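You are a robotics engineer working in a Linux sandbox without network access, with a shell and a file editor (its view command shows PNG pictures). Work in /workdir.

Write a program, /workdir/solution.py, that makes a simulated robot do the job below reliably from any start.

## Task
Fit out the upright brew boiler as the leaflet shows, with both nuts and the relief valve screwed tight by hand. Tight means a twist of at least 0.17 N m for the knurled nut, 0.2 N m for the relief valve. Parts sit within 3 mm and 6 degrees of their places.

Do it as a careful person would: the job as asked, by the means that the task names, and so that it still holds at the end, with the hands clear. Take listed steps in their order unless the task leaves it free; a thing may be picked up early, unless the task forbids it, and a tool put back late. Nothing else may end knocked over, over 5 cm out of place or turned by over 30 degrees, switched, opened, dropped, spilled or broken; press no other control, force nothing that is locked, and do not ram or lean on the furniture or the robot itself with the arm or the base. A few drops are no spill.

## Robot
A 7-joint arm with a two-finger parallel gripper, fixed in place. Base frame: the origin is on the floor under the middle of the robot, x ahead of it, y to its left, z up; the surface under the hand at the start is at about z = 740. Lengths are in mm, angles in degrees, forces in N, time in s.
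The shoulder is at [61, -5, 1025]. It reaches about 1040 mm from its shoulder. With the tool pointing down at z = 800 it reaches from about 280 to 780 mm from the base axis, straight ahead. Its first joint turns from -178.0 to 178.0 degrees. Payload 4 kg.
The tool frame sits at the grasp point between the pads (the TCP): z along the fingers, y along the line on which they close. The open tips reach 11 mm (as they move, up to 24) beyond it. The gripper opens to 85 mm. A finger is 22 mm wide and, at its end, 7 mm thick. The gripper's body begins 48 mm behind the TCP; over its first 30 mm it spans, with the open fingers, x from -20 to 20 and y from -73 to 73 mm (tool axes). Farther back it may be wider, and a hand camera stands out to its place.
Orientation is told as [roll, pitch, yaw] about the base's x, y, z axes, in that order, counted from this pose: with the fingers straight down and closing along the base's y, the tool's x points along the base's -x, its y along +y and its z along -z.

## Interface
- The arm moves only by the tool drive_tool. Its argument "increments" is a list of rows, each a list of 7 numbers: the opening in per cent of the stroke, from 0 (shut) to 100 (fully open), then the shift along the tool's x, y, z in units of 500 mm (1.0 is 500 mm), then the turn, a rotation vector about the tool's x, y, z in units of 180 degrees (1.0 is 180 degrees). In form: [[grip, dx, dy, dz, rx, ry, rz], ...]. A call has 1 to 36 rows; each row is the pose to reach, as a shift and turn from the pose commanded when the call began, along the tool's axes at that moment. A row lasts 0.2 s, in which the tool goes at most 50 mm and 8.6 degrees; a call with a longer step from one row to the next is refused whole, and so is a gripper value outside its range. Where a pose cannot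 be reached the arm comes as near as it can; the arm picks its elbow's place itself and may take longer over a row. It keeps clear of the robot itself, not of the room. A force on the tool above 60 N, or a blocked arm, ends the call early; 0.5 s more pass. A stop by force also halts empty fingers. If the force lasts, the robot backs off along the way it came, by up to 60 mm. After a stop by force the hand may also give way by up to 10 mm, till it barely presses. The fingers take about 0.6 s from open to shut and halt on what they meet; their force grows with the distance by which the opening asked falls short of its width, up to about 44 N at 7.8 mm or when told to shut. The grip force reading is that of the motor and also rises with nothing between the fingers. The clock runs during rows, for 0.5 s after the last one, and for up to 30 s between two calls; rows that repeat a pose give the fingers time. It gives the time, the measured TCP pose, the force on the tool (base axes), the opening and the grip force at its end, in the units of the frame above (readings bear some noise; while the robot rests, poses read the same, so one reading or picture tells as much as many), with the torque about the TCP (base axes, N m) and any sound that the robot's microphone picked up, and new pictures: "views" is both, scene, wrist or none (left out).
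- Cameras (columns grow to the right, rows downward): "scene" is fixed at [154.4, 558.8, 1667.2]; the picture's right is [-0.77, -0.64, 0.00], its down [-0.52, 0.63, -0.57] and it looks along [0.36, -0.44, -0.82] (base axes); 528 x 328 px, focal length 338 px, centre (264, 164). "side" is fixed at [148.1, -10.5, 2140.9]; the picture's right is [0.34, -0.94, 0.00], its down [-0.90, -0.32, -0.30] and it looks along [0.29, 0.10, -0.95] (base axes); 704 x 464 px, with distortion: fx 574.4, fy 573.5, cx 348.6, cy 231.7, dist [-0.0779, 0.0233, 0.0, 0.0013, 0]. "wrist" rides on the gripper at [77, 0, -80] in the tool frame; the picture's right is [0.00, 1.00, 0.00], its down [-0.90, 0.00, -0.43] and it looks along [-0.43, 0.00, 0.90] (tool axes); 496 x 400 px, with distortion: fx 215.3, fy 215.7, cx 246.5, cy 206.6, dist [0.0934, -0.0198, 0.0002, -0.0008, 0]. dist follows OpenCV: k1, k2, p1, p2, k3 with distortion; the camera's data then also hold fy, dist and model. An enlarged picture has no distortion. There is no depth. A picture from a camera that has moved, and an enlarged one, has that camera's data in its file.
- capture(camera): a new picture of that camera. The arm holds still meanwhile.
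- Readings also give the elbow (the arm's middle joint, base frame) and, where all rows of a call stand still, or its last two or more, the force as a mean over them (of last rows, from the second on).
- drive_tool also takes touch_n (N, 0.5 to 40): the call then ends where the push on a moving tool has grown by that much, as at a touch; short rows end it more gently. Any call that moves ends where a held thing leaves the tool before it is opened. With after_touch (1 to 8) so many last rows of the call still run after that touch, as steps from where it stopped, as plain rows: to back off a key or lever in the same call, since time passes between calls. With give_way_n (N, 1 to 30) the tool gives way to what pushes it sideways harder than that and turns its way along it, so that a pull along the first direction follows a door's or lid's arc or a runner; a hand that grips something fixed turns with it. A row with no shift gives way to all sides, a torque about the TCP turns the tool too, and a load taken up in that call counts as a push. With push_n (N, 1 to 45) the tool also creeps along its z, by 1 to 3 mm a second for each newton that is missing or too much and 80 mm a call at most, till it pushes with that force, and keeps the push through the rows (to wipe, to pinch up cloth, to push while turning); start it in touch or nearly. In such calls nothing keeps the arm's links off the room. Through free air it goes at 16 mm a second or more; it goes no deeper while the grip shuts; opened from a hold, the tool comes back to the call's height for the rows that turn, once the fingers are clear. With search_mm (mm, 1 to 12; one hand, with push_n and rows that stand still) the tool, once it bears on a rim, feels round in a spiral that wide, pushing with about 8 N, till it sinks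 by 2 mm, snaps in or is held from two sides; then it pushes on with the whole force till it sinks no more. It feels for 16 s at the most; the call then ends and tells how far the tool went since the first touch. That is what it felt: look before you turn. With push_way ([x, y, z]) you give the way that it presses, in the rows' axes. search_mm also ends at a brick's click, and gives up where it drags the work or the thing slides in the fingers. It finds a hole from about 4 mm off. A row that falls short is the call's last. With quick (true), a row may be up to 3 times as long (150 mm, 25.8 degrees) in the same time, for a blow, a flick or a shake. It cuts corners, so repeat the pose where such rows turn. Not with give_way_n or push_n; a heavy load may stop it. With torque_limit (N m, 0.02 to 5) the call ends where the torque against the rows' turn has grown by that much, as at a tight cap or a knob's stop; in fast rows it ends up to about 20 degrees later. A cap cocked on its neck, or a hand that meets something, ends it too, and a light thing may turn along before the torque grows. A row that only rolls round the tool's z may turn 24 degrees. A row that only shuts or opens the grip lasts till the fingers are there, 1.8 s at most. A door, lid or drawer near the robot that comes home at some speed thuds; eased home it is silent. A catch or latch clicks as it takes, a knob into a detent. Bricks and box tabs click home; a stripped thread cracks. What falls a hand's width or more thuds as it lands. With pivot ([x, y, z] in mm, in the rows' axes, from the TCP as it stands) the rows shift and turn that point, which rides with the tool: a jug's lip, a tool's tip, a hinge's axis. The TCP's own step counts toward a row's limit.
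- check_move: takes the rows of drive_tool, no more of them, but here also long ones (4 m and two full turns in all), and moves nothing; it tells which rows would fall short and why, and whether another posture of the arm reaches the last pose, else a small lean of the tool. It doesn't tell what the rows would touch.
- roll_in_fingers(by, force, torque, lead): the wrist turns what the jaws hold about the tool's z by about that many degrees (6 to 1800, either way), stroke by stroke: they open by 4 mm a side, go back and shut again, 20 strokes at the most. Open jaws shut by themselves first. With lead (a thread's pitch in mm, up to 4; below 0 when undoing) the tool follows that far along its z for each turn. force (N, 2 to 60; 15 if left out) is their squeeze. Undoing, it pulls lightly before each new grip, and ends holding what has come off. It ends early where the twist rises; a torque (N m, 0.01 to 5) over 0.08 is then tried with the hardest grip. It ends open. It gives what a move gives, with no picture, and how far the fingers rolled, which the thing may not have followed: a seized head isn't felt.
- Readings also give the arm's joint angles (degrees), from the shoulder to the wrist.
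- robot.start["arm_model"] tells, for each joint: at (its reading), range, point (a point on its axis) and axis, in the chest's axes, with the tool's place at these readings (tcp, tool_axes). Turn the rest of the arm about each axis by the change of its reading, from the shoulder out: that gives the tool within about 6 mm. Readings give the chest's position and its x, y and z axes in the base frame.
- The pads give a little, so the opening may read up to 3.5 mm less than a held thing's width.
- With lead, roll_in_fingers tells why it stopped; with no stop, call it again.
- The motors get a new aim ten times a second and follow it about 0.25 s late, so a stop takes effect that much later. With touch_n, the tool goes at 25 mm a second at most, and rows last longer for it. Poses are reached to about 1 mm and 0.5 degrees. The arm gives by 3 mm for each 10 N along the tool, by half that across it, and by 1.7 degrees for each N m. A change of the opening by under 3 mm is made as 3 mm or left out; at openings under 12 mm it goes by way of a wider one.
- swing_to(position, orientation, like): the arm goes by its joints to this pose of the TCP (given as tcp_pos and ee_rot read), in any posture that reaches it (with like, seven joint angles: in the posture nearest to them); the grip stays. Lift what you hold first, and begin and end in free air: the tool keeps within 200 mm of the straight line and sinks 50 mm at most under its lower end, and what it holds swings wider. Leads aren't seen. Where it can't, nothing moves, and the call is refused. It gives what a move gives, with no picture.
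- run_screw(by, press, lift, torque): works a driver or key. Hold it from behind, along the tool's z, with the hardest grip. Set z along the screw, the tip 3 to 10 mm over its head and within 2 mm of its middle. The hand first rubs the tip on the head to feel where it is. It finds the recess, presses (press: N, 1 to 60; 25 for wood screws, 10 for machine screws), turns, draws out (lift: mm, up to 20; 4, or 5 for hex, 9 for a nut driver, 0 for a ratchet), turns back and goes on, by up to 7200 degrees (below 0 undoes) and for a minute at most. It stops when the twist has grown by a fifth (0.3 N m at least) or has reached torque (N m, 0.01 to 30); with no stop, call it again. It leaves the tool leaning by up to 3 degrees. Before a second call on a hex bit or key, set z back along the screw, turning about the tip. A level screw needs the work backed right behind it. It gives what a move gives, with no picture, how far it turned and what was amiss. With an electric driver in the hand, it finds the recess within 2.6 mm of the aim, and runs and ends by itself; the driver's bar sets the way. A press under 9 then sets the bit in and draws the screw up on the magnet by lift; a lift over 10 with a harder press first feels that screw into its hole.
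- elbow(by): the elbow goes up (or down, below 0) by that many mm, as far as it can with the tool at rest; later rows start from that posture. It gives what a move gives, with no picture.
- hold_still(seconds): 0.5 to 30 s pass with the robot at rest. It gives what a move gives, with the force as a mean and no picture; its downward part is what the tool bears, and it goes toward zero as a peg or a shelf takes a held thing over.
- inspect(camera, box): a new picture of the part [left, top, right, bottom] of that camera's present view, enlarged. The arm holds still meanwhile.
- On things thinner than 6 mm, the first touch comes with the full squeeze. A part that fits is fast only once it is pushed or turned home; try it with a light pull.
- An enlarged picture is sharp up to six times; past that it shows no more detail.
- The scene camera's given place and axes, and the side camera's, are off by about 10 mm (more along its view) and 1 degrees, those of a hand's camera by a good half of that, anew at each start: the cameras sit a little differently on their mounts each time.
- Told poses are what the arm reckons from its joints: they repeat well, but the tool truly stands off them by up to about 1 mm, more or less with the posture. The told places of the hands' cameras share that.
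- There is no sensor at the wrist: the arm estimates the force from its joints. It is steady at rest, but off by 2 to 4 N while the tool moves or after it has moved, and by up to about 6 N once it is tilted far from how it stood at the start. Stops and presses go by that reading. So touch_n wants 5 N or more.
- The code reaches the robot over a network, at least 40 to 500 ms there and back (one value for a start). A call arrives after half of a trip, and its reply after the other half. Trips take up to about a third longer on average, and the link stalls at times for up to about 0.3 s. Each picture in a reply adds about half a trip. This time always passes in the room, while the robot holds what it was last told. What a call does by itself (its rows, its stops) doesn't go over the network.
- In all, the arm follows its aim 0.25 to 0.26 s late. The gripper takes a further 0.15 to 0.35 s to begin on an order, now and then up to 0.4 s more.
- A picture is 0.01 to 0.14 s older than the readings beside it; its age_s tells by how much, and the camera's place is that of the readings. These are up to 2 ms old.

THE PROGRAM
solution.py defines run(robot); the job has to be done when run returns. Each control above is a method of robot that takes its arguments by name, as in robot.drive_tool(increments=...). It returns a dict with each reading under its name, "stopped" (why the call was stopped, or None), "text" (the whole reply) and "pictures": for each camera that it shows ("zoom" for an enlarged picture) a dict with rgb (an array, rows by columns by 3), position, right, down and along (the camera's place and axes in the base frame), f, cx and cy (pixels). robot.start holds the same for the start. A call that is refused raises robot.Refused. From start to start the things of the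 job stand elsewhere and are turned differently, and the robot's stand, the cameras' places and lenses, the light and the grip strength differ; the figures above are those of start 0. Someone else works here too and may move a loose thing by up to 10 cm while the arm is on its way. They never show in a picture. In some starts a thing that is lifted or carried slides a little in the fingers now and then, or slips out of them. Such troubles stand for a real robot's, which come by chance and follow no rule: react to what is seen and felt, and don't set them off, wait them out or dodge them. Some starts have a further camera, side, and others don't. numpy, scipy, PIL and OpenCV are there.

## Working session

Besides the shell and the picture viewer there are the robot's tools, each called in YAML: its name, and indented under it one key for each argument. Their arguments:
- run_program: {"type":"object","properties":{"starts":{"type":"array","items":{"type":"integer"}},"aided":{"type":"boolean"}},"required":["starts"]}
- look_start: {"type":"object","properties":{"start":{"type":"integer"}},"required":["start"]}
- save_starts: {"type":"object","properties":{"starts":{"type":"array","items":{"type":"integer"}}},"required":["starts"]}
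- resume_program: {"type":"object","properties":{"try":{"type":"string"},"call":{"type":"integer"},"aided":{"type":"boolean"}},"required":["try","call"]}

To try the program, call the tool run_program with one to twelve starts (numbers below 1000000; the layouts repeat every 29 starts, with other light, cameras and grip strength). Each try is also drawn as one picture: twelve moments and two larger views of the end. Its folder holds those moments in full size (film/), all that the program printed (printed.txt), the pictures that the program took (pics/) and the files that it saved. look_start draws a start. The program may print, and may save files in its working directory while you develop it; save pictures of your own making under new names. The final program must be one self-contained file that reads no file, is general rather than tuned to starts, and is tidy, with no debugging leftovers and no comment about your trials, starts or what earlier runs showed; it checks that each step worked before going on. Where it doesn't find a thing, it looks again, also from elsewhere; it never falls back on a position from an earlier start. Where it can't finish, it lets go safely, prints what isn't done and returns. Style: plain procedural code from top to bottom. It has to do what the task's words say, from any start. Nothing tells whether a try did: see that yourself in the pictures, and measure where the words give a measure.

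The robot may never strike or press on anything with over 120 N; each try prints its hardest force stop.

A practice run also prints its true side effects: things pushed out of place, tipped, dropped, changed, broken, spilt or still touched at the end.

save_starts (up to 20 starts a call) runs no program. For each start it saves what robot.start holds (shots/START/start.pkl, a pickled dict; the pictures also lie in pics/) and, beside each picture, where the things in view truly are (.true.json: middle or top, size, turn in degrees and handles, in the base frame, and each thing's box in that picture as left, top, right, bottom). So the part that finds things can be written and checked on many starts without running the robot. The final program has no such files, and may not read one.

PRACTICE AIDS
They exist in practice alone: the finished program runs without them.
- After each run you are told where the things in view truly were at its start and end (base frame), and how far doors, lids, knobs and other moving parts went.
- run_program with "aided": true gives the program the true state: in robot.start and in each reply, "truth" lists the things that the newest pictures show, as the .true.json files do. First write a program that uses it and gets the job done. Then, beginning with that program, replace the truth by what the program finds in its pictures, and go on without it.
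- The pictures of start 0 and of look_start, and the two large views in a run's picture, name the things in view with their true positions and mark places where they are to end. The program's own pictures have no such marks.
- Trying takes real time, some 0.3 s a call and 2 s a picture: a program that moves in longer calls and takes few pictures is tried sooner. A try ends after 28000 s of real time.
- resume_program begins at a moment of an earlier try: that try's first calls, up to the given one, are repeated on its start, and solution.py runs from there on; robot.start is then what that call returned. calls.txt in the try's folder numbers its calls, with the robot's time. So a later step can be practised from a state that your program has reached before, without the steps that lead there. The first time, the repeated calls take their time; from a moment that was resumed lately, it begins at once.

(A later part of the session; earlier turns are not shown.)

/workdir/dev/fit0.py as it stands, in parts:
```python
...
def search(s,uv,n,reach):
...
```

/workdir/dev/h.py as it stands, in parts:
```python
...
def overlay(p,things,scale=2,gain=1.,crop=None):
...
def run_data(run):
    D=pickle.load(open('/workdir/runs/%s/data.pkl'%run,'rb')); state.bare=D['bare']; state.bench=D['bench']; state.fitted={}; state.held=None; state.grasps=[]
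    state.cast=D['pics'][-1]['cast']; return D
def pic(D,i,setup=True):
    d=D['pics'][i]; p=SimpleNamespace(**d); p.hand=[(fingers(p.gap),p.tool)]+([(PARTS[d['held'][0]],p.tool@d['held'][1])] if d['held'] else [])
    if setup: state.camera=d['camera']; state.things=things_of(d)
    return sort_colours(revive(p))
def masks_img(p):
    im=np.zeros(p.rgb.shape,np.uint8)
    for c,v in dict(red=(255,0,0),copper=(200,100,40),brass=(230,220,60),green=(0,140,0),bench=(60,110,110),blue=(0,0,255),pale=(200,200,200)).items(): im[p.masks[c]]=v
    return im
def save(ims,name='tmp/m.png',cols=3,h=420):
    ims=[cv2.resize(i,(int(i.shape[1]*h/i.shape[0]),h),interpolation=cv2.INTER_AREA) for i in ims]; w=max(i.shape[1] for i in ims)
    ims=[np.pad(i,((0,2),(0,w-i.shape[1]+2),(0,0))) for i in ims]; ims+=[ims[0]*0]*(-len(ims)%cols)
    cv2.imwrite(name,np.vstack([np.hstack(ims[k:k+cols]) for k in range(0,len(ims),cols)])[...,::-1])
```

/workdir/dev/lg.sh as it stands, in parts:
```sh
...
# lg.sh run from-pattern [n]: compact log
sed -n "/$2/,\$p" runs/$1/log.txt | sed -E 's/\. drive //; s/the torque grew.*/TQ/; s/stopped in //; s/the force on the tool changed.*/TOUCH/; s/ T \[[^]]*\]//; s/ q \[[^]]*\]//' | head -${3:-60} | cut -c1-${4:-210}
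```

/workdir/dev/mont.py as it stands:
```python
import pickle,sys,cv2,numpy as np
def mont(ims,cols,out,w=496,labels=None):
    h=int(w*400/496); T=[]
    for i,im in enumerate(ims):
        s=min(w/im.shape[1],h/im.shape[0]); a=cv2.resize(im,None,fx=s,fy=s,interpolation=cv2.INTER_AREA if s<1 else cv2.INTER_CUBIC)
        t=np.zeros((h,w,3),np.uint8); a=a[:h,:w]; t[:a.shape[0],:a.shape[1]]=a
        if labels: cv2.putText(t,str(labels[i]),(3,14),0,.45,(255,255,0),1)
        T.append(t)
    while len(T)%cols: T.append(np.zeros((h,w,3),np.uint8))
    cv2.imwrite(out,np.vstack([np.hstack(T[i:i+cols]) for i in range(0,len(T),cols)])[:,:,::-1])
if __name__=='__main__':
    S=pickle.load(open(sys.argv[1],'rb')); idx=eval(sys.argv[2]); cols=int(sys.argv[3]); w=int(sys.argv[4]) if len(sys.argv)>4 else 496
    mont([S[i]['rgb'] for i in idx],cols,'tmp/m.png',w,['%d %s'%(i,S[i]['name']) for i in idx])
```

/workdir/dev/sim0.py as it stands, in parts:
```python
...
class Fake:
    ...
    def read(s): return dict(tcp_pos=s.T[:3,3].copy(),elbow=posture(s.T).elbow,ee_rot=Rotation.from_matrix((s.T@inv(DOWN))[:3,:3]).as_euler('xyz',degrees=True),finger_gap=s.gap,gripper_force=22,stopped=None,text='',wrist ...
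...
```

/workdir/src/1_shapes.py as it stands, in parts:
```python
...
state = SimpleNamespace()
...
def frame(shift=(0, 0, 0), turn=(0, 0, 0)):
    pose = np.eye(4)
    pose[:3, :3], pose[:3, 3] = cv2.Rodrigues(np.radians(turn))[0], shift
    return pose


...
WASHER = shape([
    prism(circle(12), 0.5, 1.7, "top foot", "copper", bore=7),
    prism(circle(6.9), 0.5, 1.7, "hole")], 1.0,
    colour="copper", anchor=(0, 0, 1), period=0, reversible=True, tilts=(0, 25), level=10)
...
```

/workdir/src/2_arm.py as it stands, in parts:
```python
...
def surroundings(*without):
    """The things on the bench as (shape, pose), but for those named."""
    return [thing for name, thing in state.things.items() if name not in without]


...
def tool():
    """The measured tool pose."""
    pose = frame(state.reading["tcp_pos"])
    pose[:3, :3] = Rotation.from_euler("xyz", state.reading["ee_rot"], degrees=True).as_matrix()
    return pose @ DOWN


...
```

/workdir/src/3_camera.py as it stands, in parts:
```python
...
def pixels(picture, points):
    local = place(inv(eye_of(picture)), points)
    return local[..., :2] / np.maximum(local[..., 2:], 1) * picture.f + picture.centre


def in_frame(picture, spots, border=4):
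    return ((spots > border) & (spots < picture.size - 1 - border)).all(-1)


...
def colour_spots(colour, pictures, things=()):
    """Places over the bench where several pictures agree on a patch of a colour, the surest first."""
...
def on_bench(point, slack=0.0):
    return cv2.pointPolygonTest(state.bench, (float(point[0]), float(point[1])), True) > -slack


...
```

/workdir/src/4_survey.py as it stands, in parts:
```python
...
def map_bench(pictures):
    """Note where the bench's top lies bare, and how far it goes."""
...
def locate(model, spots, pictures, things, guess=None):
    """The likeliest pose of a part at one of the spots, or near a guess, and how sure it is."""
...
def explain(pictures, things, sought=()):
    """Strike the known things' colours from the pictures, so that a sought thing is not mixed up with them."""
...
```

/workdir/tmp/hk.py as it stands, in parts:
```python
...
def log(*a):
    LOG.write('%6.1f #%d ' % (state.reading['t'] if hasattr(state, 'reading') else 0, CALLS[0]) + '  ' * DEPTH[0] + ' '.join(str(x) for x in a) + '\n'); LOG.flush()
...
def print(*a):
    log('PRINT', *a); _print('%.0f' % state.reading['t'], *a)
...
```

View /workdir/runs/029_start3/film.png

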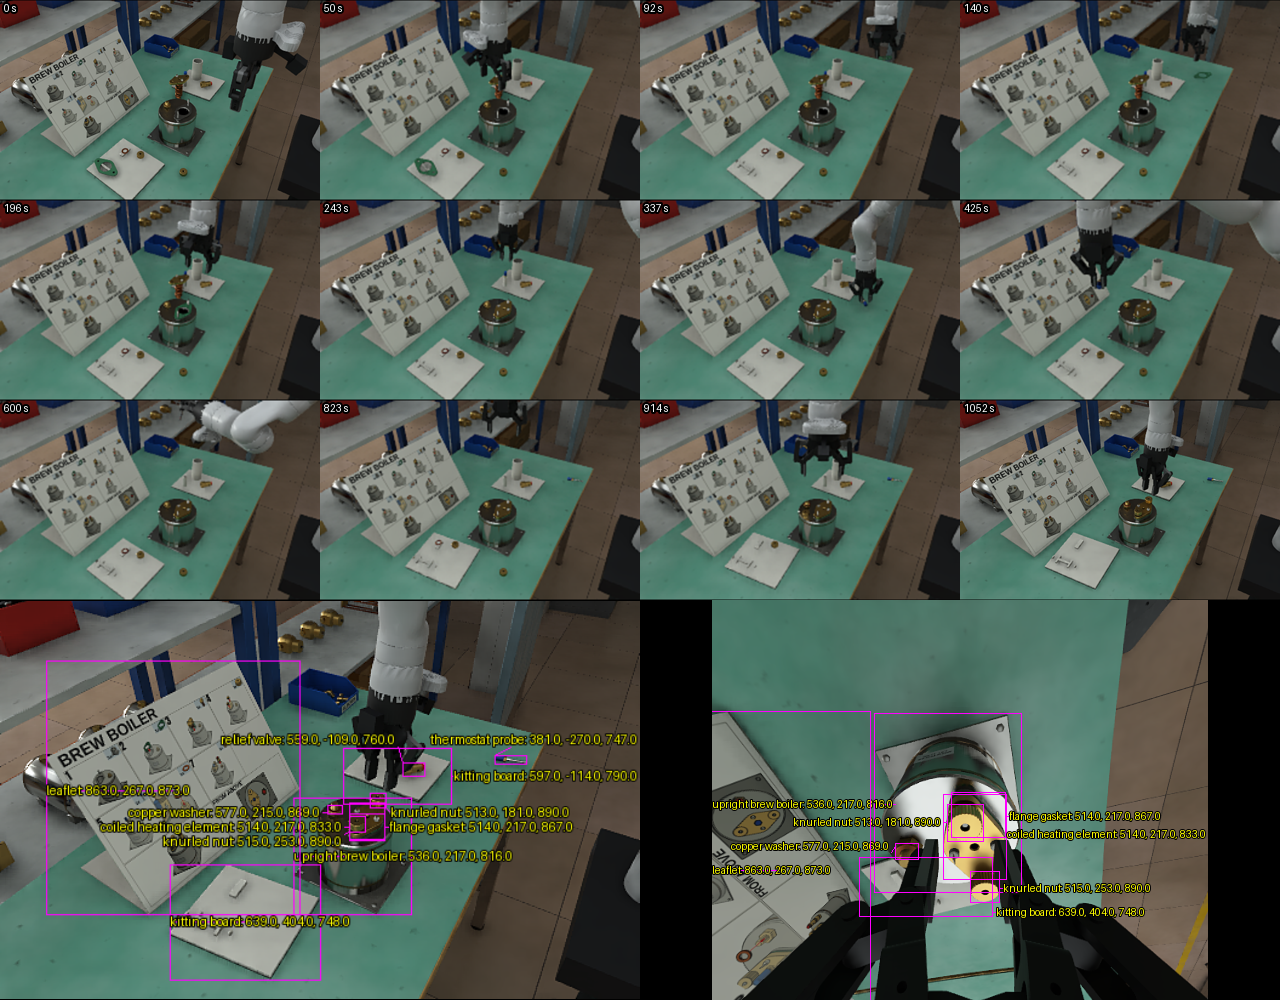

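```bash
cd /workdir && sed -n '1,200p' tmp/l6.txt | grep -v "track_boiler True" | cut -c1-170 | head -48; sed -n '/SHOVE \[/,$p' runs/029_start6/log.txt | grep -E "touch_n': 6|touch_n': 8|locate thermo|did not close|g=0.0 .*n=1|n=1 g=0.0" | sed -E 's/\. drive //; s/stopped in //; s/the force on the tool changed.*/TOUCH/; s/ T \[[^]]*\]//; s/ q \[[^]]*\]//; s/ +/ /g' | cut -c1-190 | head -30
```

```text
57: 55.2 #33 < plan_grasp gasket parking None slant 0 goal [616. 337.7 774.2] spare 12 flat 0
63: 73.5 #37 < plan_grasp gasket parking None slant 0 goal [615.9 337.5 774.2] spare 12 flat 0
64: 73.5 #37 > pick gasket
73: 89.2 #45 DROPPED gasket
121: 121.1 #69 < plan_grasp gasket parking None slant 0 goal [ 540.9 -138.3 761.6] spare 7 flat 1
127: 137.7 #73 SHOVE [ 541.2 -138.8 741.5] yaw -16.8 tilt 0.0
132: 150.1 #77 PRINT setup trouble gasket the fingers met something on the way to the gasket
135: 150.1 #77 < plan_grasp gasket parking None slant 0 goal [ 541.2 -138.8 761.6] spare 7 flat 1
143: 159.0 #83 < plan_grasp gasket parking None slant 0 goal [ 540.8 -138.8 761.6] spare 7 flat 1
144: 159.0 #83 > pick gasket
157: 175.6 #92 held moved True [0.4 0.6 1.9] [-0. 0.1 0.2] world [712.2 91.7 992.5] yaw -178.1 tilt 0.1 truth [([712.0, 92.0, 993.0], -178.0, 0)]
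170: 190.5 #102 PRINT gasket True
173: 190.5 #102 < plan_grasp heating element parking None slant 0 goal [540.7 16.9 843.7] spare 12 flat 0
179: 195.1 #106 < plan_grasp heating element parking None slant 0 goal [540.9 17.2 843.7] spare 12 flat 0
180: 195.1 #106 > pick heating element
194: 210.3 #116 held moved True [0.4 0.2 0.9] [ 0. -0.1 0.8] world [714.2 91.1 961.6] yaw 1.1 tilt 0.2 truth [([714.0, 91.0, 958.0], 1.0, 0)]
206: 228.5 #125 PRINT element True
208: 228.5 #125 < plan_grasp thermostat probe parking None slant 9 goal [ 776. -116.1 826. ] spare 12 flat 0
214: 233.1 #129 < plan_grasp thermostat probe parking None slant 12 goal [ 776.2 -114.8 826.8] spare 12 flat 0
215: 233.1 #129 > pick thermostat probe
224: 249.1 #137 DROPPED thermostat probe
270: 282.1 #161 < plan_grasp thermostat probe parking None slant 46 goal [ 546.1 -290.3 766.3] spare 12 flat 0
276: 293.6 #165 SHOVE [ 555.5 -256.4 746.2] yaw -75.0 tilt 86.2
285: 313.9 #173 SHOVED [ 533. -295.4 746.2] yaw -75.0 tilt 86.2
288: 313.9 #173 < plan_grasp thermostat probe parking None slant 41 goal [ 524.6 -327.8 768.1] spare 12 flat 0
294: 322.5 #177 < plan_grasp thermostat probe parking None slant 41 goal [ 524.8 -315. 767.5] spare 12 flat 0
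295: 322.5 #177 > pick thermostat probe
302: 337.2 #183 PRINT Trouble with the thermostat probe: the fingers did not close on the thermostat probe.
350: 372.2 #208 < plan_grasp thermostat probe parking None slant 36 goal [ 501.2 -388.5 768. ] spare 12 flat 0
356: 383.2 #212 < plan_grasp thermostat probe parking None slant 41 goal [ 498.4 -389.8 768.2] spare 12 flat 0
357: 383.2 #212 > pick thermostat probe
371: 401.2 #221 held moved True [0.8 0.3 0.9] [-0. -0.1 0.1] world [728.4 28.1 946.9] yaw 46.7 tilt 0.2 truth [([726.0, 28.0, 947.0], 107.0, 4)]
386: 416.8 #232 held moved True [0. 0. 0.2] [ 0. -0. -0.1] world [727.8 28.1 946.6] yaw 48.5 tilt 0.2 truth [([725.0, 28.0, 947.0], 108.0, 4)]
397: 432.5 #239 held moved True [ 0. -0. 0.1] [ 0. -0. -0.1] world [713.9 0.1 947.5] yaw -58.2 tilt 0.3 truth [([715.0, 3.0, 948.0], 1.0, 4)]
409: 443.3 #247 held moved True [-0. -0. 0.] [-0. -0. 0.] world [714.3 0.4 946.7] yaw -58.4 tilt 0.2 truth [([715.0, 3.0, 947.0], 1.0, 4)]
419: 449.8 #253 held moved True [-0. -0. 0.1] [-0. -0. 0.] world [714.2 0.4 947. ] yaw -58.7 tilt 0.1 truth [([715.0, 3.0, 947.0], 1.0, 4)]
429: 456.3 #259 held moved True [-0.1 0. 0.1] [-0. -0. -0.] world [715.5 0.4 946.4] yaw -58.5 tilt 0.5 truth [([715.0, 3.0, 947.0], 1.0, 5)]
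434: 462.4 #263 PRINT Trouble with the thermostat probe: the thermostat probe would not go in.
479: 502.0 #287 > park thermostat probe
481: 502.0 #288 held moved True [-0. -0. 0.] [-3.6 -0. 3.1] world [ 598.7 -269.6 1029.8] yaw -59.2 tilt 45.4 truth [([599.0, -268.0, 1032.0], 5.0, 50)]
486: 515.1 #292 held moved True [0. 0. 0.] [-0.1 -0. 0. ] world [ 635.6 -351.5 794.7] yaw -61.4 tilt 0.2 truth [([636.0, -349.0, 795.0], 3.0, 5)]
492: 523.0 #297 < plan_grasp thermostat probe parking None slant 0 goal [ 635.8 -351.8 815.8] spare 12 flat 0
498: 528.2 #301 PRINT Trouble with the thermostat probe: the thermostat probe is no longer where it was.
546: 568.1 #326 < plan_grasp thermostat probe parking None slant 32 goal [ 641.4 -446.8 769.3] spare 12 flat 0
552: 580.3 #330 < plan_grasp thermostat probe parking None slant 35 goal [ 643.1 -444.2 767.8] spare 12 flat 0
553: 580.3 #330 > pick thermostat probe
561: 590.3 #336 PRINT Trouble with the thermostat probe: the thermostat probe would not go in.
605: 626.8 #359 > park thermostat probe
 137.7 #74 n=1 g=0.0 -> [541.1, -138.6, 874.1] [-0.1, -0.1, 73.5] gap 0.0 F [-0.4, -0.3, 0.6] 
 148.7 #77 n=13 g=0.0 {'touch_n': 8} -> [552.1, -80.3, 781.4] [-0.2, 0.1, 169.8] gap 0.0 F [-1.3, -1.7, 0.5] row 4: TOUCH
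 163.6 #87 n=13 g=61.0 {'touch_n': 8} -> [541.4, -139.2, 758.5] [0.1, -0.1, -106.8] gap 61.6 F [-1.8, -0.4, 7.7] 
 180.4 #96 n=17 g=51.0 {'touch_n': 6} -> [689.8, 19.4, 886.5] [0.1, -0.3, 91.8] gap 54.0 F [-0.9, -0.1, 1.6] row 17: TOUCH
 201.1 #111 n=5 g=66.0 {'touch_n': 8} -> [540.8, 16.6, 843.3] [-0.2, 0.4, 121.5] gap 65.6 F [0.1, 0.1, -0.4] 
 202.8 #112 n=1 g=0.0 -> [540.7, 16.6, 843.5] [0.0, 0.5, 121.9] gap 54.0 F [-1.1, -1.5, -0.2] 
 214.8 #119 n=36 g=0.0 {'touch_n': 6} -> [689.6, 19.2, 889.2] [-0.4, 0.2, 92.5] gap 54.0 F [-0.7, 0.6, -0.9] row 36: TOUCH
 233.1 #129 < locate thermostat probe [ 778.5 -117.3 785.7] yaw 27.3 tilt 0.0 sure 0.66 truth [([778.0, -118.0, 787.0], -88.0, 0)] cpu 0.4
 238.3 #133 n=5 g=25.8 {'touch_n': 8} -> [776.1, -114.6, 826.7] [0.0, 12.0, 132.1] gap 26.0 F [-0.7, -0.4, 1.3] 
 240.0 #134 n=1 g=0.0 -> [776.1, -114.5, 827.0] [0.0, 12.0, 132.1] gap 13.6 F [-0.6, -0.5, 1.5] 
 282.1 #161 < locate thermostat probe [ 555.7 -256.6 747.1] yaw -74.1 tilt 90.6 sure 0.59 truth [([555.0, -257.0, 747.0], -15.0, 89)] cpu 0.5
 293.6 #165 < locate thermostat probe [ 555.5 -256.4 746.2] yaw -75.0 tilt 86.2 sure 0.66 truth [([555.0, -257.0, 747.0], -15.0, 89)] cpu 0.4
 293.6 #166 n=1 g=0.0 -> [531.3, -338.6, 831.3] [-2.1, -45.6, 76.2] gap 0.0 F [0.2, 0.8, 0.7] 
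 307.7 #171 n=5 g=0.0 {'touch_n': 8} -> [578.9, -229.6, 769.0] [-0.1, 0.2, -119.9] gap 0.0 F [0.8, -0.4, -0.1] 
 322.5 #177 < locate thermostat probe [ 540.5 -280. 750.3] yaw -84.1 tilt 85.8 sure 0.35 truth [([543.0, -270.0, 747.0], -24.0, 89)] cpu 0.4
 334.3 #182 n=5 g=25.8 {'touch_n': 8} -> [524.1, -314.1, 767.3] [0.0, 41.1, -114.3] gap 26.0 F [0.1, 0.5, 1.5] 
 335.9 #183 n=1 g=0.0 -> [524.8, -315.4, 767.4] [0.0, 41.1, -114.3] gap 0.0 F [-0.5, 0.8, 0.8] 
 337.2 #183 PRINT Trouble with the thermostat probe: the fingers did not close on the thermostat probe.
 372.2 #208 < locate thermostat probe [ 512.6 -359.1 747.3] yaw -90.5 tilt 90.4 sure 0.57 truth [([512.0, -360.0, 747.0], -24.0, 89)] cpu 0.4
 383.2 #212 < locate thermostat probe [ 511.9 -359.2 746.2] yaw -83.1 tilt 86.0 sure 0.64 truth [([512.0, -360.0, 747.0], -24.0, 89)] cpu 0.3
 388.7 #216 n=5 g=25.8 {'touch_n': 8} -> [498.2, -389.5, 768.0] [-1.1, -41.0, 67.4] gap 26.0 F [0.3, 0.6, -0.3] 
 390.4 #217 n=1 g=0.0 -> [498.0, -389.6, 768.1] [-1.1, -41.0, 67.4] gap 14.0 F [0.2, 0.5, 0.0] 
 412.2 #228 n=24 g=0.0 {'touch_n': 6} -> [670.4, 12.1, 947.6] [0.2, 45.2, -160.6] gap 14.0 F [0.0, 0.9, 3.0] row 5: TOUCH
 419.6 #234 n=24 g=0.0 {'touch_n': 6} -> [669.5, 14.1, 947.6] [0.1, 45.2, -162.9] gap 14.0 F [-0.1, 0.1, 2.1] row 6: TOUCH
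 439.1 #243 n=24 g=0.0 {'touch_n': 6} -> [688.8, 40.7, 947.8] [0.4, 44.8, 91.9] gap 14.0 F [-0.1, -0.1, 0.5] row 6: TOUCH
 445.4 #249 n=24 g=0.0 {'touch_n': 6} -> [689.9, 39.3, 947.5] [0.1, 45.1, 91.7] gap 14.0 F [-0.8, -0.2, 1.0] row 6: TOUCH
 452.0 #255 n=24 g=0.0 {'touch_n': 6} -> [688.0, 39.5, 947.6] [0.4, 45.2, 92.0] gap 14.0 F [-1.1, 0.3, 2.5] row 5: TOUCH
 459.6 #262 n=24 g=0.0 {'touch_n': 6} -> [690.7, 39.8, 947.5] [-0.1, 44.9, 91.8] gap 14.0 F [-1.0, -0.7, 2.6] row 5: TOUCH
 516.9 #294 n=10 g=0.0 {'touch_n': 6} -> [634.5, -330.8, 809.5] [-0.6, 45.4, 93.3] gap 14.0 F [-2.2, -2.1, 1.5] row 8: TOUCH
 528.2 #301 < locate thermostat probe [ 635.1 -351.4 774.8] yaw 1.0 tilt 0.0 sure 0.00 truth [([650.0, -474.0, 747.0], 16.0, 89)] cpu 0.4
```

```bash
cd /workdir && grep -B8 "met something" runs/029_start6/log.txt | cut -c1-230; echo; grep -E "SHOVE|locate gasket|touch_n|PRINT" runs/029_start0/log.txt | head -14 | cut -c1-220; echo; sed -n '/DROPPED thermostat/,+6p' runs/029_start0/log.txt | cut -c1-250;  grep -B3 "DROPPED thermostat" runs/029_start0/log.txt | cut -c1-250; echo; sed -n '/DROPPED copper/,$p' runs/029_start12/log.txt | grep -E "PRINT|DROPPED|SHOVE|plan_grasp|held moved|locate copper|touch_n" | sed -E 's/ cpu.*//; s/\. drive //; s/stopped in //; s/the force on the tool changed.*/TOUCH/; s/ T \[[^]]*\]//; s/ q \[[^]]*\]//; s/ +/ /g' | cut -c1-190 | head -32
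```

```text
 136.0 #72 . drive n=4 g=85.0  -> [540.8, -138.8, 874.6] [0.0, -0.2, 73.5] gap 85.2 F [-1.0, 0.2, 0.6] T [-0.13, 0.0, -0.13] q [-14  36   4  90  -3  54 -88]  
 137.7 #73 snap 28
 137.7 #73 < locate gasket [ 541.2 -138.8  741.5] yaw -16.8 tilt 0.0 sure 0.75 truth [([541.0, -138.0, 741.0], -17.0, 0)] cpu 0.2
 137.7 #73 SHOVE [ 541.2 -138.8  741.5] yaw -16.8 tilt 0.0
 137.7 #74 . drive n=1 g=0.0  -> [541.1, -138.6, 874.1] [-0.1, -0.1, 73.5] gap 0.0 F [-0.4, -0.3, 0.6] T [-0.03, -0.19, -0.12] q [-14  36   4  90  -3  54 -88]  
 143.7 #75 . drive n=15 g=0.0  -> [551.9, -79.3, 809.0] [0.0, 0.0, 169.9] gap 0.0 F [-1.1, -0.4, 0.3] T [0.05, -0.28, -0.02] q [-22  43 -20  94  19  47 -17]  
 147.4 #76 . drive n=3 g=0.0  -> [551.1, -79.6, 783.1] [-0.1, 0.0, 169.9] gap 0.0 F [0.2, -2.1, 1.0] T [0.2, -0.08, -0.05] q [-21  46 -19  95  20  43 -18]  
 148.7 #77 . drive n=13 g=0.0 {'touch_n': 8} -> [552.1, -80.3, 781.4] [-0.2, 0.1, 169.8] gap 0.0 F [-1.3, -1.7, 0.5] T [0.2, -0.46, 0.0] q [-22  46 -19  94  20  43 -17] stopped in row 4: the force on the tool changed by as much as
 150.1 #77 PRINT setup trouble gasket the fingers met something on the way to the gasket

  64.2 #33   < locate gasket [573.8 464.7 757.5] yaw -76.7 tilt 0.0 sure 0.68 truth [([574.0, 465.0, 757.0], -77.0, 0)] cpu 1.3
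  82.1 #37   < locate gasket [573.8 465.1 757.5] yaw -76.5 tilt 0.0 sure 0.78 truth [([574.0, 465.0, 757.0], -77.0, 0)] cpu 0.2
  86.5 #41     . drive n=5 g=66.0 {'touch_n': 8} -> [574.4, 465.4, 774.4] [0.1, 0.0, -166.1] gap 66.0 F [-0.3, 1.4, -0.8] T [-0.09, -0.01, 0.08] q [ 42  69  -1  38   1  73 -28]  
 132.0 #70   < locate gasket [ 443.3 -290.4  741.5] yaw -31.5 tilt 0.0 sure 0.78 truth [([444.0, -290.0, 741.0], -32.0, 0)] cpu 1.2
 148.4 #74 < locate gasket [ 443.3 -290.4  741.5] yaw 148.4 tilt 0.0 sure 0.74 truth [([444.0, -290.0, 741.0], -32.0, 0)] cpu 0.2
 148.4 #74 SHOVE [ 443.3 -290.4  741.5] yaw 148.4 tilt 0.0
 165.1 #80 . drive n=13 g=0.0 {'touch_n': 8} -> [463.6, -325.5, 763.9] [-0.3, 0.1, -149.9] gap 0.0 F [-0.6, 0.2, 1.4] T [0.13, 0.0, 0.05] q [-49  49 -17  90  19  44  54] stopped in row 13: the force on the tool changed b
 169.3 #82 . drive n=13 g=0.0 {'touch_n': 12} -> [439.1, -281.7, 763.8] [-0.2, 0.0, -149.8] gap 0.0 F [0.2, 0.0, 1.5] T [-0.14, -0.05, 0.0] q [-47  45 -16 100  19  37  50]  
 173.7 #83 SHOVED [ 420.8 -251.4  741.5] yaw 148.4 tilt 0.0
 177.1 #87     < locate gasket [ 437.1 -252.9  759.6] yaw -102.3 tilt 13.1 sure 0.01 truth [([506.0, -276.0, 741.0], -33.0, 0)] cpu 0.2
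 177.1 #87   PRINT Trouble with the gasket: the gasket is no longer where it was.
 211.7 #112     < locate gasket [ 505.6 -276.1  741.5] yaw 146.7 tilt 0.0 sure 0.81 truth [([506.0, -276.0, 741.0], -33.0, 0)] cpu 1.0
 225.2 #116     < locate gasket [ 505.6 -276.   741.5] yaw 146.9 tilt 0.0 sure 0.75 truth [([506.0, -276.0, 741.0], -33.0, 0)] cpu 0.1
 229.6 #120       . drive n=13 g=61.0 {'touch_n': 8} -> [505.7, -276.3, 758.6] [0.0, 0.0, 56.9] gap 61.2 F [1.2, -1.3, 0.9] T [0.37, 0.26, -0.09] q [-26  49  10  90 -11  42 -82] stopped in row 13: the force on the tool c

 315.7 #170 DROPPED thermostat probe
 315.7 #171 . hold_still {'seconds': 1} [397.5, -352.6, 875.2] [0.4, 14.7, -135.8] [-63.2, 36.3, -12.0, 91.9, -9.3, 54.3, 103.1] F [2.3, -0.7, 0.2] None   
 315.7 #171 > recover 
 315.7 #172   . drive n=1 g=49.2  -> [397.5, -352.6, 875.3] [0.4, 14.7, -135.8] gap 49.3 F [2.2, -0.8, 0.3] T [0.35, 0.23, -0.04] q [-63  36 -12  92  -9  54 103]  
 318.3 #173   . drive n=5 g=49.2  -> [397.7, -353.0, 935.4] [0.4, 14.7, -135.7] gap 49.3 F [-0.9, 0.7, -0.6] T [0.04, -0.18, -0.2] q [-63  32 -12  87  -9  63 101]  
 319.9 #173 > survey thermostat probe
 319.9 #174   . drive n=1 g=85.0  -> [397.8, -353.1, 935.7] [0.4, 14.7, -135.7] gap 85.1 F [-0.9, 0.7, -0.7] T [0.02, -0.17, -0.2] q [-63  32 -12  87  -9  63 101]  
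 308.5 #168     . drive n=5 g=0.0  -> [627.5, -13.9, 881.9] [0.0, 0.4, -65.7] gap 13.6 F [0.4, 0.9, -0.7] T [-0.11, 0.06, -0.07] q [-13  45 -23  73  17  65 104]  
 310.1 #169 . drive n=17 g=0.0  -> [397.5, -352.7, 875.1] [0.4, 14.7, -135.8] gap 13.6 F [2.3, -0.5, 0.0] T [0.31, 0.25, -0.04] q [-63  36 -12  92  -9  54 103]  
 314.2 #170 . drive n=1 g=38.6  -> [397.5, -352.6, 875.3] [0.4, 14.7, -135.8] gap 39.2 F [2.4, -0.8, 0.2] T [0.35, 0.25, -0.04] q [-63  36 -12  92  -9  54 103]  
 315.7 #170 DROPPED thermostat probe

 734.6 #388 DROPPED copper washer
 770.7 #414 < locate copper washer [601.7 271.1 753.9] yaw -4.4 tilt 0.0 sure 0.84 truth [([601.0, 270.0, 757.0], -90.0, 0)]
 770.7 #414 < plan_grasp copper washer parking None slant 0 goal [601.6 271.2 774.7] spare 12 flat 0
 785.7 #418 < locate copper washer [601.8 270.8 757.1] yaw -67.7 tilt 0.0 sure 0.79 truth [([601.0, 270.0, 757.0], -90.0, 0)]
 785.7 #418 SHOVE [601.8 270.8 757.1] yaw -67.7 tilt 0.0
 792.8 #423 n=13 g=0.0 {'touch_n': 8} -> [622.9, 253.0, 773.8] [-0.1, 0.0, 140.1] gap 0.0 F [-1.1, 0.9, 2.4] 
 796.0 #424 n=13 g=0.0 {'touch_n': 12} -> [584.4, 285.3, 774.2] [-0.1, 0.1, 140.1] gap 0.0 F [-0.1, -0.4, 0.0] 
 800.7 #425 SHOVED [567.3 299.7 757.1] yaw -67.7 tilt 0.0
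 800.7 #425 < plan_grasp copper washer parking None slant 0 goal [567.4 299.9 777.8] spare 12 flat 0
 804.4 #429 < locate copper washer [558.7 288.5 757.1] yaw -166.9 tilt 0.0 sure 0.58 truth [([559.0, 287.0, 757.0], -88.0, 0)]
 804.4 #429 < plan_grasp copper washer parking None slant 0 goal [558.8 288.5 777.8] spare 12 flat 0
 808.9 #433 n=5 g=36.0 {'touch_n': 8} -> [558.9, 289.1, 778.2] [0.2, 0.0, 148.1] gap 36.0 F [-3.1, 2.4, 2.7] 
 816.0 #438 held moved False [0. 0. 0.] [-0. -0. -0.] world [460.9 120.3 981.1] yaw -156.6 tilt 0.2 truth [([460.0, 121.0, 980.0], -76.0, 7)]
 816.0 #438 PRINT Trouble with the copper washer: the copper washer would not go in.
 848.1 #460 held moved True [-0.3 -0.3 -0. ] [-0. 0. 0.] world [ 600.7 -279.9 1049.1] yaw 140.9 tilt 0.2 truth [([600.0, -279.0, 1048.0], -138.0, 7)]
 860.4 #462 held moved True [-0.2 -0.2 0.1] [-0. 0. -0.] world [ 595.3 -370.9 759.9] yaw -94.6 tilt 0.4 truth [([594.0, -371.0, 759.0], -14.0, 7)]
 862.1 #464 n=10 g=21.0 {'touch_n': 6} -> [597.7, -372.4, 765.4] [0.6, -0.3, -140.1] gap 21.2 F [-2.1, 1.0, 1.0] row 6: the held thing left the tool; the commanded pose is now the measured o
 864.2 #464 PRINT Trouble with the copper washer: the part left the fingers.
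 900.2 #489 < locate copper washer [385.7 -52.1 831.9] yaw -92.3 tilt 21.5 sure 0.00 truth [([603.0, -379.0, 741.0], -19.0, 0)]
 938.9 #510 < locate copper washer [361.8 223.3 847.8] yaw -170.2 tilt 43.7 sure 0.00 truth [([603.0, -379.0, 741.0], -19.0, 0)]
 977.0 #531 < locate copper washer [509.1 67.7 878.3] yaw 153.6 tilt 25.2 sure 0.08 truth [([603.0, -379.0, 741.0], -19.0, 0)]
 977.0 #531 PRINT Trouble with the copper washer: the copper washer was not found.
1018.0 #554 < locate copper washer [411.8 -60. 860.9] yaw -172.8 tilt 24.4 sure 0.00 truth [([603.0, -379.0, 741.0], -19.0, 0)]
1056.0 #575 < locate copper washer [359.2 227.8 839.6] yaw -73.3 tilt 24.8 sure 0.00 truth [([603.0, -379.0, 741.0], -19.0, 0)]
1097.8 #598 < locate copper washer [512. 70.7 881.5] yaw 1.8 tilt 0.0 sure 0.10 truth [([603.0, -379.0, 741.0], -19.0, 0)]
1097.8 #598 PRINT Trouble with the copper washer: the copper washer was not found.
1140.1 #621 < locate copper washer [421.8 215.3 871.2] yaw -165.3 tilt 27.5 sure 0.00 truth [([603.0, -379.0, 741.0], -19.0, 0)]
1177.8 #642 < locate copper washer [579. 121.7 839.5] yaw 76.5 tilt 30.3 sure 0.02 truth [([603.0, -379.0, 741.0], -19.0, 0)]
1215.5 #663 < locate copper washer [508.4 71.5 879.3] yaw 166.4 tilt 26.1 sure 0.11 truth [([603.0, -379.0, 741.0], -19.0, 0)]
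1215.5 #663 PRINT Trouble with the copper washer: the copper washer was not found.
1260.3 #688 < locate copper washer [409.2 -57.1 853.8] yaw -173.2 tilt 33.8 sure 0.00 truth [([603.0, -379.0, 741.0], -19.0, 0)]
1298.4 #709 < locate copper washer [358.1 225.1 844.9] yaw -161.4 tilt 29.7 sure 0.00 truth [([603.0, -379.0, 741.0], -19.0, 0)]
```

```bash
cd /workdir && cat > dev/q5.py <<'EOF'
import glob,re
for f in sorted(glob.glob('runs/02[0-8]*/log.txt')+glob.glob('runs/03*/log.txt')+glob.glob('runs/04*/log.txt')):
    L=open(f).read().split('\n')
    for i,l in enumerate(L):
        if 'left the fingers' in l:
            j=max(k for k in range(i) if '> pick' in L[k]); D=[x for x in L[j:i] if '. drive' in x]
            g=max(k for k,x in enumerate(D) if 'n=1 g=' in x and k<8)
            def s(x): m=re.match(r'\s*([\d.]+) .*n=(\d+).*-> (\[[^]]*\])',x); r=re.search(r'row (\d+)',x); return '%s n%s%s %s'%(m[1],m[2],' r'+r[1] if r else '',m[3])
            name=L[j].split('pick')[1].strip(); nxt=[x for x in L[i:] if 'locate' in x and name.split()[-1] in x]
            print(f.split('/')[1],name,'|',' | '.join(s(x) for x in D[g:][:1]+D[g+1:][-2:]),'=>',nxt[0].split('truth')[1].split('cpu')[0] if nxt else '')
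EOF
python3 dev/q5.py | cut -c1-290
```

```text
021_start5 copper washer | 433.2 n1 [635.3, 292.5, 776.5] | 934.4 n7 [600.3, -280.0, 1069.4] | 936.7 n30 r28 [715.4, 59.1, 983.5] =>  [([734.0, -126.0, 749.0], -174.0, 0)] 
022_start10 first nut | 1194.1 n1 [392.5, 371.4, 765.9] | 1195.3 n3 [392.8, 371.2, 801.2] | 1196.5 n14 r5 [432.4, 296.5, 866.4] =>  [([436.0, 325.0, 753.0], 110.0, 90), ([579.0, 221.0, 866.0], 63.0, 0)] 
022_start7 gasket | 86.0 n1 [538.6, 323.6, 774.8] | 87.4 n3 [538.9, 323.9, 809.5] | 88.5 n36 r33 [446.2, -435.1, 926.1] => 
022_start7 gasket | 86.0 n1 [538.6, 323.6, 774.8] | 87.4 n3 [538.9, 323.9, 809.5] | 88.5 n36 r33 [446.2, -435.1, 926.1] => 
026_start10 first nut | 194.1 n1 [392.0, 372.6, 765.9] | 195.3 n3 [392.2, 371.7, 800.9] | 196.5 n15 r5 [448.4, 281.0, 865.9] =>  [([450.0, 330.0, 746.0], 168.0, 180), ([431.0, 268.0, 746.0], -77.0, 0)] 
026_start5 thermostat probe | 755.9 n1 [757.6, -60.5, 826.7] | 757.1 n5 r5 [758.0, -60.1, 871.3] =>  [([758.0, -59.0, 787.0], -66.0, 0)] 
026_start7 second nut | 388.3 n1 [445.8, 203.9, 773.3] | 389.5 n3 [446.2, 204.3, 809.1] | 390.6 n29 r15 [501.8, 161.7, 901.5] =>  [([493.0, 138.0, 746.0], -48.0, 0), ([502.0, 78.0, 884.0], -49.0, 0)] 
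028_start13 first nut | 167.9 n1 [436.0, 173.4, 765.6] | 169.4 n3 r3 [436.1, 173.9, 800.4] =>  [([424.0, 175.0, 746.0], -88.0, 0), ([587.0, 143.0, 754.0], -5.0, 0)] 
028_start13 first nut | 234.5 n1 [425.4, 176.4, 766.0] | 236.0 n3 r3 [424.9, 176.3, 800.5] =>  [([431.0, 179.0, 746.0], -77.0, 0), ([587.0, 143.0, 754.0], -5.0, 0)] 
028_start13 thermostat probe | 945.4 n1 [649.3, -215.2, 826.7] | 946.8 n5 [649.1, -214.9, 882.2] | 948.7 n10 r5 [587.5, -136.2, 934.2] =>  [([586.0, -142.0, 747.0], -124.0, 89)] 
028_start16 first nut | 243.6 n1 [443.3, 205.8, 766.1] | 245.0 n3 [442.9, 205.4, 800.8] | 246.4 n9 r9 [482.7, 136.2, 1004.8] =>  [([414.0, 385.0, 746.0], -24.0, 0), ([477.0, 258.0, 754.0], -35.0, 180)] 
028_start16 second nut | 719.8 n1 [683.5, 108.1, 771.1] | 721.2 n3 r3 [683.4, 108.8, 806.8] =>  [([515.0, 92.0, 884.0], -53.0, 0), ([675.0, 126.0, 746.0], -13.0, 180)] 
```

```bash
cd /workdir && grep -n -B1 -E "held moved" runs/029_start6/log.txt | grep -A1 snap | sed -n '7,12p' | cut -c1-120; grep -B1 "held moved False" runs/029_start12/log.txt | cut -c1-100; sed -n '/left the fingers/,$p' runs/029_start12/log.txt | grep snap | head -10 | awk '{printf "%s ",$NF}'; sed -n '/left the fingers/,$p' runs/029_start12/log.txt | grep -A12 "< survey" | head -14;  grep -A16 "< survey" runs/029_start12/log.txt | head -17
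```

```text
370- 401.2 #221     snap 70
371: 401.2 #221     held moved True [0.8 0.3 0.9] [-0.  -0.1  0.1] world [728.4  28.1 946.9] yaw 46.7 tilt 0.2 truth [([
--
385- 416.8 #232     snap 72
386: 416.8 #232     held moved True [0.  0.  0.2] [ 0.  -0.  -0.1] world [727.8  28.1 946.6] yaw 48.5 tilt 0.2 truth [([
--
 816.0 #438     snap 160
 816.0 #438     held moved False [0. 0. 0.] [-0. -0. -0.] world [460.9 120.3 981.1] yaw -156.6 tilt 
173 174 175 176 177 178 179 180 181 182 1645.3 #901     < survey 
        boiler [532.1  92.3 815.1] yaw -66.3 tilt 0.3
        gasket [523.  112.4 866.8] yaw -66.3 tilt 0.3
        heating element [523.1 112.5 836.5] yaw 113.7 tilt 0.3
        board 1 [ 564.  -195.6  789.8] yaw -79.1 tilt 0.0
        board 2 [526.4 326.4 748. ] yaw -94.6 tilt 0.0
        leaflet [869.9   4.2 871.4] yaw -96.0 tilt 55.0
        bin 1 [ 884.  -444.   772.5] yaw 0.0 tilt 0.0
        thermostat probe [ 463.  -391.9  746.2] yaw -100.5 tilt 86.6
        relief valve [449.2 -60.  752.6] yaw 30.2 tilt 93.7
        first nut [412.3 252.1 746. ] yaw -13.4 tilt 0.0
        second nut [579.   90.9 866. ] yaw 2.0 tilt 0.0
 cam [ 0.5 -0.7  1. ] [-0.12, 0.58, -0.27] cpu 7.8
--
  66.3 #33 < survey 
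        boiler [532.   92.6 815.1] yaw -66.3 tilt 0.3
        board 1 [ 564.2 -195.7  789.8] yaw -79.2 tilt 0.0
        board 2 [561.1 311.6 747.9] yaw -89.9 tilt 0.0
        leaflet [869.9   4.2 871.4] yaw -96.0 tilt 55.0
        bin 1 [ 885.1 -445.1  772.5] yaw 0.0 tilt 0.0
        heating element [684.8 -83.9 794. ] yaw 167.8 tilt 0.0
        gasket [604.8 356.  757.5] yaw -89.9 tilt 0.0
        thermostat probe [ 599.3 -135.7  783.8] yaw 72.6 tilt 4.3
        relief valve [449.3 -60.2 752.4] yaw 30.0 tilt 93.2
        first nut [519.6 459.8 746. ] yaw 0.9 tilt 0.0
        second nut [413.9 251.9 746. ] yaw 2.0 tilt 0.0
        copper washer [601.8 270.9 757.1] yaw -5.9 tilt 0.0
 cam [ 0.5 -0.7  1. ] [-0.12, 0.58, -0.27] cpu 22.0
  66.3 #33 > take gasket
  66.3 #33   < plan_grasp gasket parking None slant 0 goal [604.8 356.  774.2] spare 12 flat 0 cpu 0.1
  66.3 #34   . drive n=19 g=55.0  -> [513.3, 355.5, 890.3] [-0.1, 0.1, -179.7] gap 55.2 F [1.2, 1.6, 1.1] T [-0.19, 0.22, 0.07] q [ 39  43   2  71  -2  65 -36]  
```

```bash
cd /workdir && cat > tmp/v.py <<'EOF'
exec(open('/workdir/dev/h.py').read())
ims=[]
D=run_data('029_start6')
for i in (72,):
    p=pic(D,i); ims+= [overlay(p,p.hand[1:],2),overlay(p,[],2)]
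D=run_data('029_start12')
p=pic(D,160); ims+=[overlay(p,p.hand[1:],2)]
W=frame((603,-379,740))
for i in range(173,203):
    p=pic(D,i); u=pixels(p,W[:3,3])
    if in_frame(p,u,-60): print(i,p.tool[:3,3],u,p.size); ims.append(overlay(p,[(WASHER,W)],1))
save(ims[:9],cols=3,h=380)
print(state.bench[:,0].min(0),state.bench[:,0].max(0),on_bench(W[:3,3],-15))
EOF
OPENBLAS_NUM_THREADS=1 python3 tmp/v.py
```

```text
173 [ 489.73 -219.88 1070.01] [303.31 303.2 ] [496 394]
174 [ 489.93  -50.26 1069.64] [261.86 387.77] [496 394]
175 [ 489.42  119.69 1070.43] [208.67 445.6 ] [496 394]
182 [ 599.59 -279.33 1069.78] [248.79 105.72] [496 394]
183 [ 640.53 -149.72 1070.13] [193.67 329.68] [496 394]
184 [ 639.52   20.34 1070.9 ] [162.81 400.04] [496 394]
185 [ 639.94  189.69 1069.21] [123.03 449.83] [496 394]
191 [ 429.91 -179.5  1070.28] [ 95.58 -29.54] [496 394]
192 [ 429.67 -349.24 1069.66] [102.77 165.06] [496 394]
193 [ 399.85 -280.53 1070.66] [378.38 264.65] [496 394]
194 [ 399.73 -109.64 1069.98] [331.79 367.29] [496 394]
195 [ 400.89   60.82 1070.18] [268.25 438.53] [496 394]
202 [ 655.62 -211.5  1070.17] [313.19  46.02] [496 394]
[ 340. -516.] [1024.  756.] True
```

View /workdir/tmp/m.png

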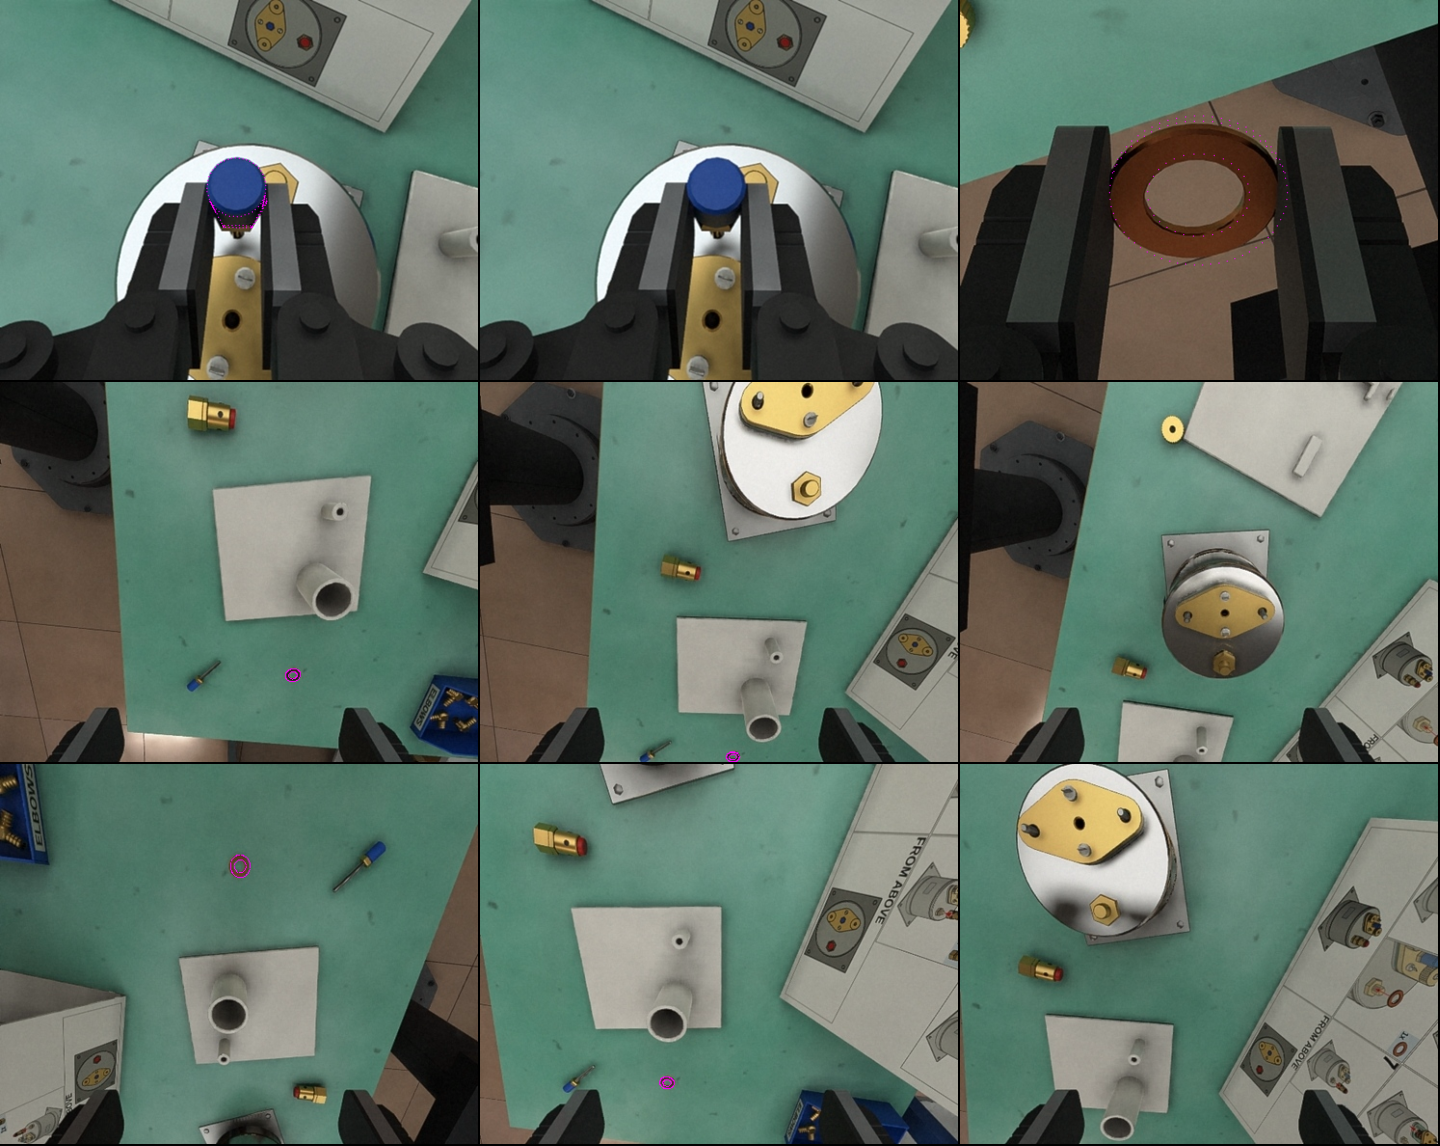

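```bash
cd /workdir && cat > tmp/v.py <<'EOF'
exec(open('/workdir/dev/h.py').read())
ims=[]
D=run_data('029_start12')
W=frame((603,-379,740))
P=[pic(D,i) for i in range(173,183)]
map_bench(P); state.things.pop('copper washer',None)
explain(P,surroundings())
for p in P:
    u=pixels(p,W[:3,3]).astype(int)
    if in_frame(p,u,15):
        w=np.s_[u[1]-20:u[1]+20,u[0]-20:u[0]+20]; ims+=[cv2.resize(x[w],None,fx=8,fy=8,interpolation=0) for x in (p.rgb.astype(np.uint8),masks_img(p))]
        r,y=np.moveaxis(p.tint[u[1],u[0]-12:u[0]+1]-state.cast,1,0); print(np.c_[p.rgb[u[1],u[0]-12:u[0]+1],np.degrees(np.arctan2(y,r)),np.hypot(r,y)])
print(np.array(colour_spots('copper',P,surroundings())))
print(locate(WASHER,[W[:3,3]],P,surroundings()))
save(ims,cols=4,h=320)
EOF
OPENBLAS_NUM_THREADS=1 python3 tmp/v.py
```

```text
[[ 86.   128.   110.   168.03   0.4 ]
 [ 84.   126.   108.   167.88   0.41]
 [ 82.   124.   106.   167.39   0.4 ]
 [ 80.   118.   100.   166.31   0.37]
 [ 92.   121.   105.   163.92   0.3 ]
 [ 78.    93.    79.   155.31   0.24]
 [ 32.    39.    26.   130.56   0.23]
 [ 27.    25.    14.    98.95   0.26]
 [ 45.    45.    33.   101.42   0.18]
 [ 87.    96.    83.   137.4    0.14]
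 [102.   121.   106.   156.92   0.2 ]
 [ 82.   114.    97.   162.5    0.3 ]
 [ 74.   112.    94.   164.25   0.38]]
[[ 90.   112.    94.   151.81   0.23]
 [ 85.    87.    67.    98.84   0.18]
 [ 79.    56.    34.    53.36   0.36]
 [ 99.    63.    39.    43.9    0.5 ]
 [ 95.    59.    35.    43.02   0.49]
 [ 93.    69.    47.    48.58   0.34]
 [ 91.    90.    70.    81.69   0.16]
 [ 91.   107.    90.   144.92   0.18]
 [ 78.   107.    92.   163.6    0.29]
 [ 71.   107.    91.   166.87   0.37]
 [ 74.   110.    93.   166.11   0.39]
 [ 76.   113.    93.   164.7    0.39]
 [ 76.   113.    93.   164.56   0.39]]
[[ 604.92 -368.65  916.  ]
 [ 471.3   651.14  804.  ]
 [ 394.14 -163.95  884.  ]
 [ 408.32 -185.5   880.  ]
 [ 381.84  -57.5   828.  ]
 [ 396.21  -43.68  884.  ]
 [ 835.92   54.42  852.  ]
 [ 380.13   70.75  912.  ]
 [ 854.15   43.73  856.  ]
 [ 564.44  126.34  892.  ]
 [ 418.73  215.62  876.  ]
 [ 525.67  158.3   764.  ]]
(array([[  -0.01,    1.  ,    0.02,  604.62],
       [  -0.94,   -0.  ,   -0.34, -377.6 ],
       [  -0.34,   -0.02,    0.94,  755.36],
       [   0.  ,    0.  ,    0.  ,    1.  ]]), np.float64(0.02776346938301391))
```

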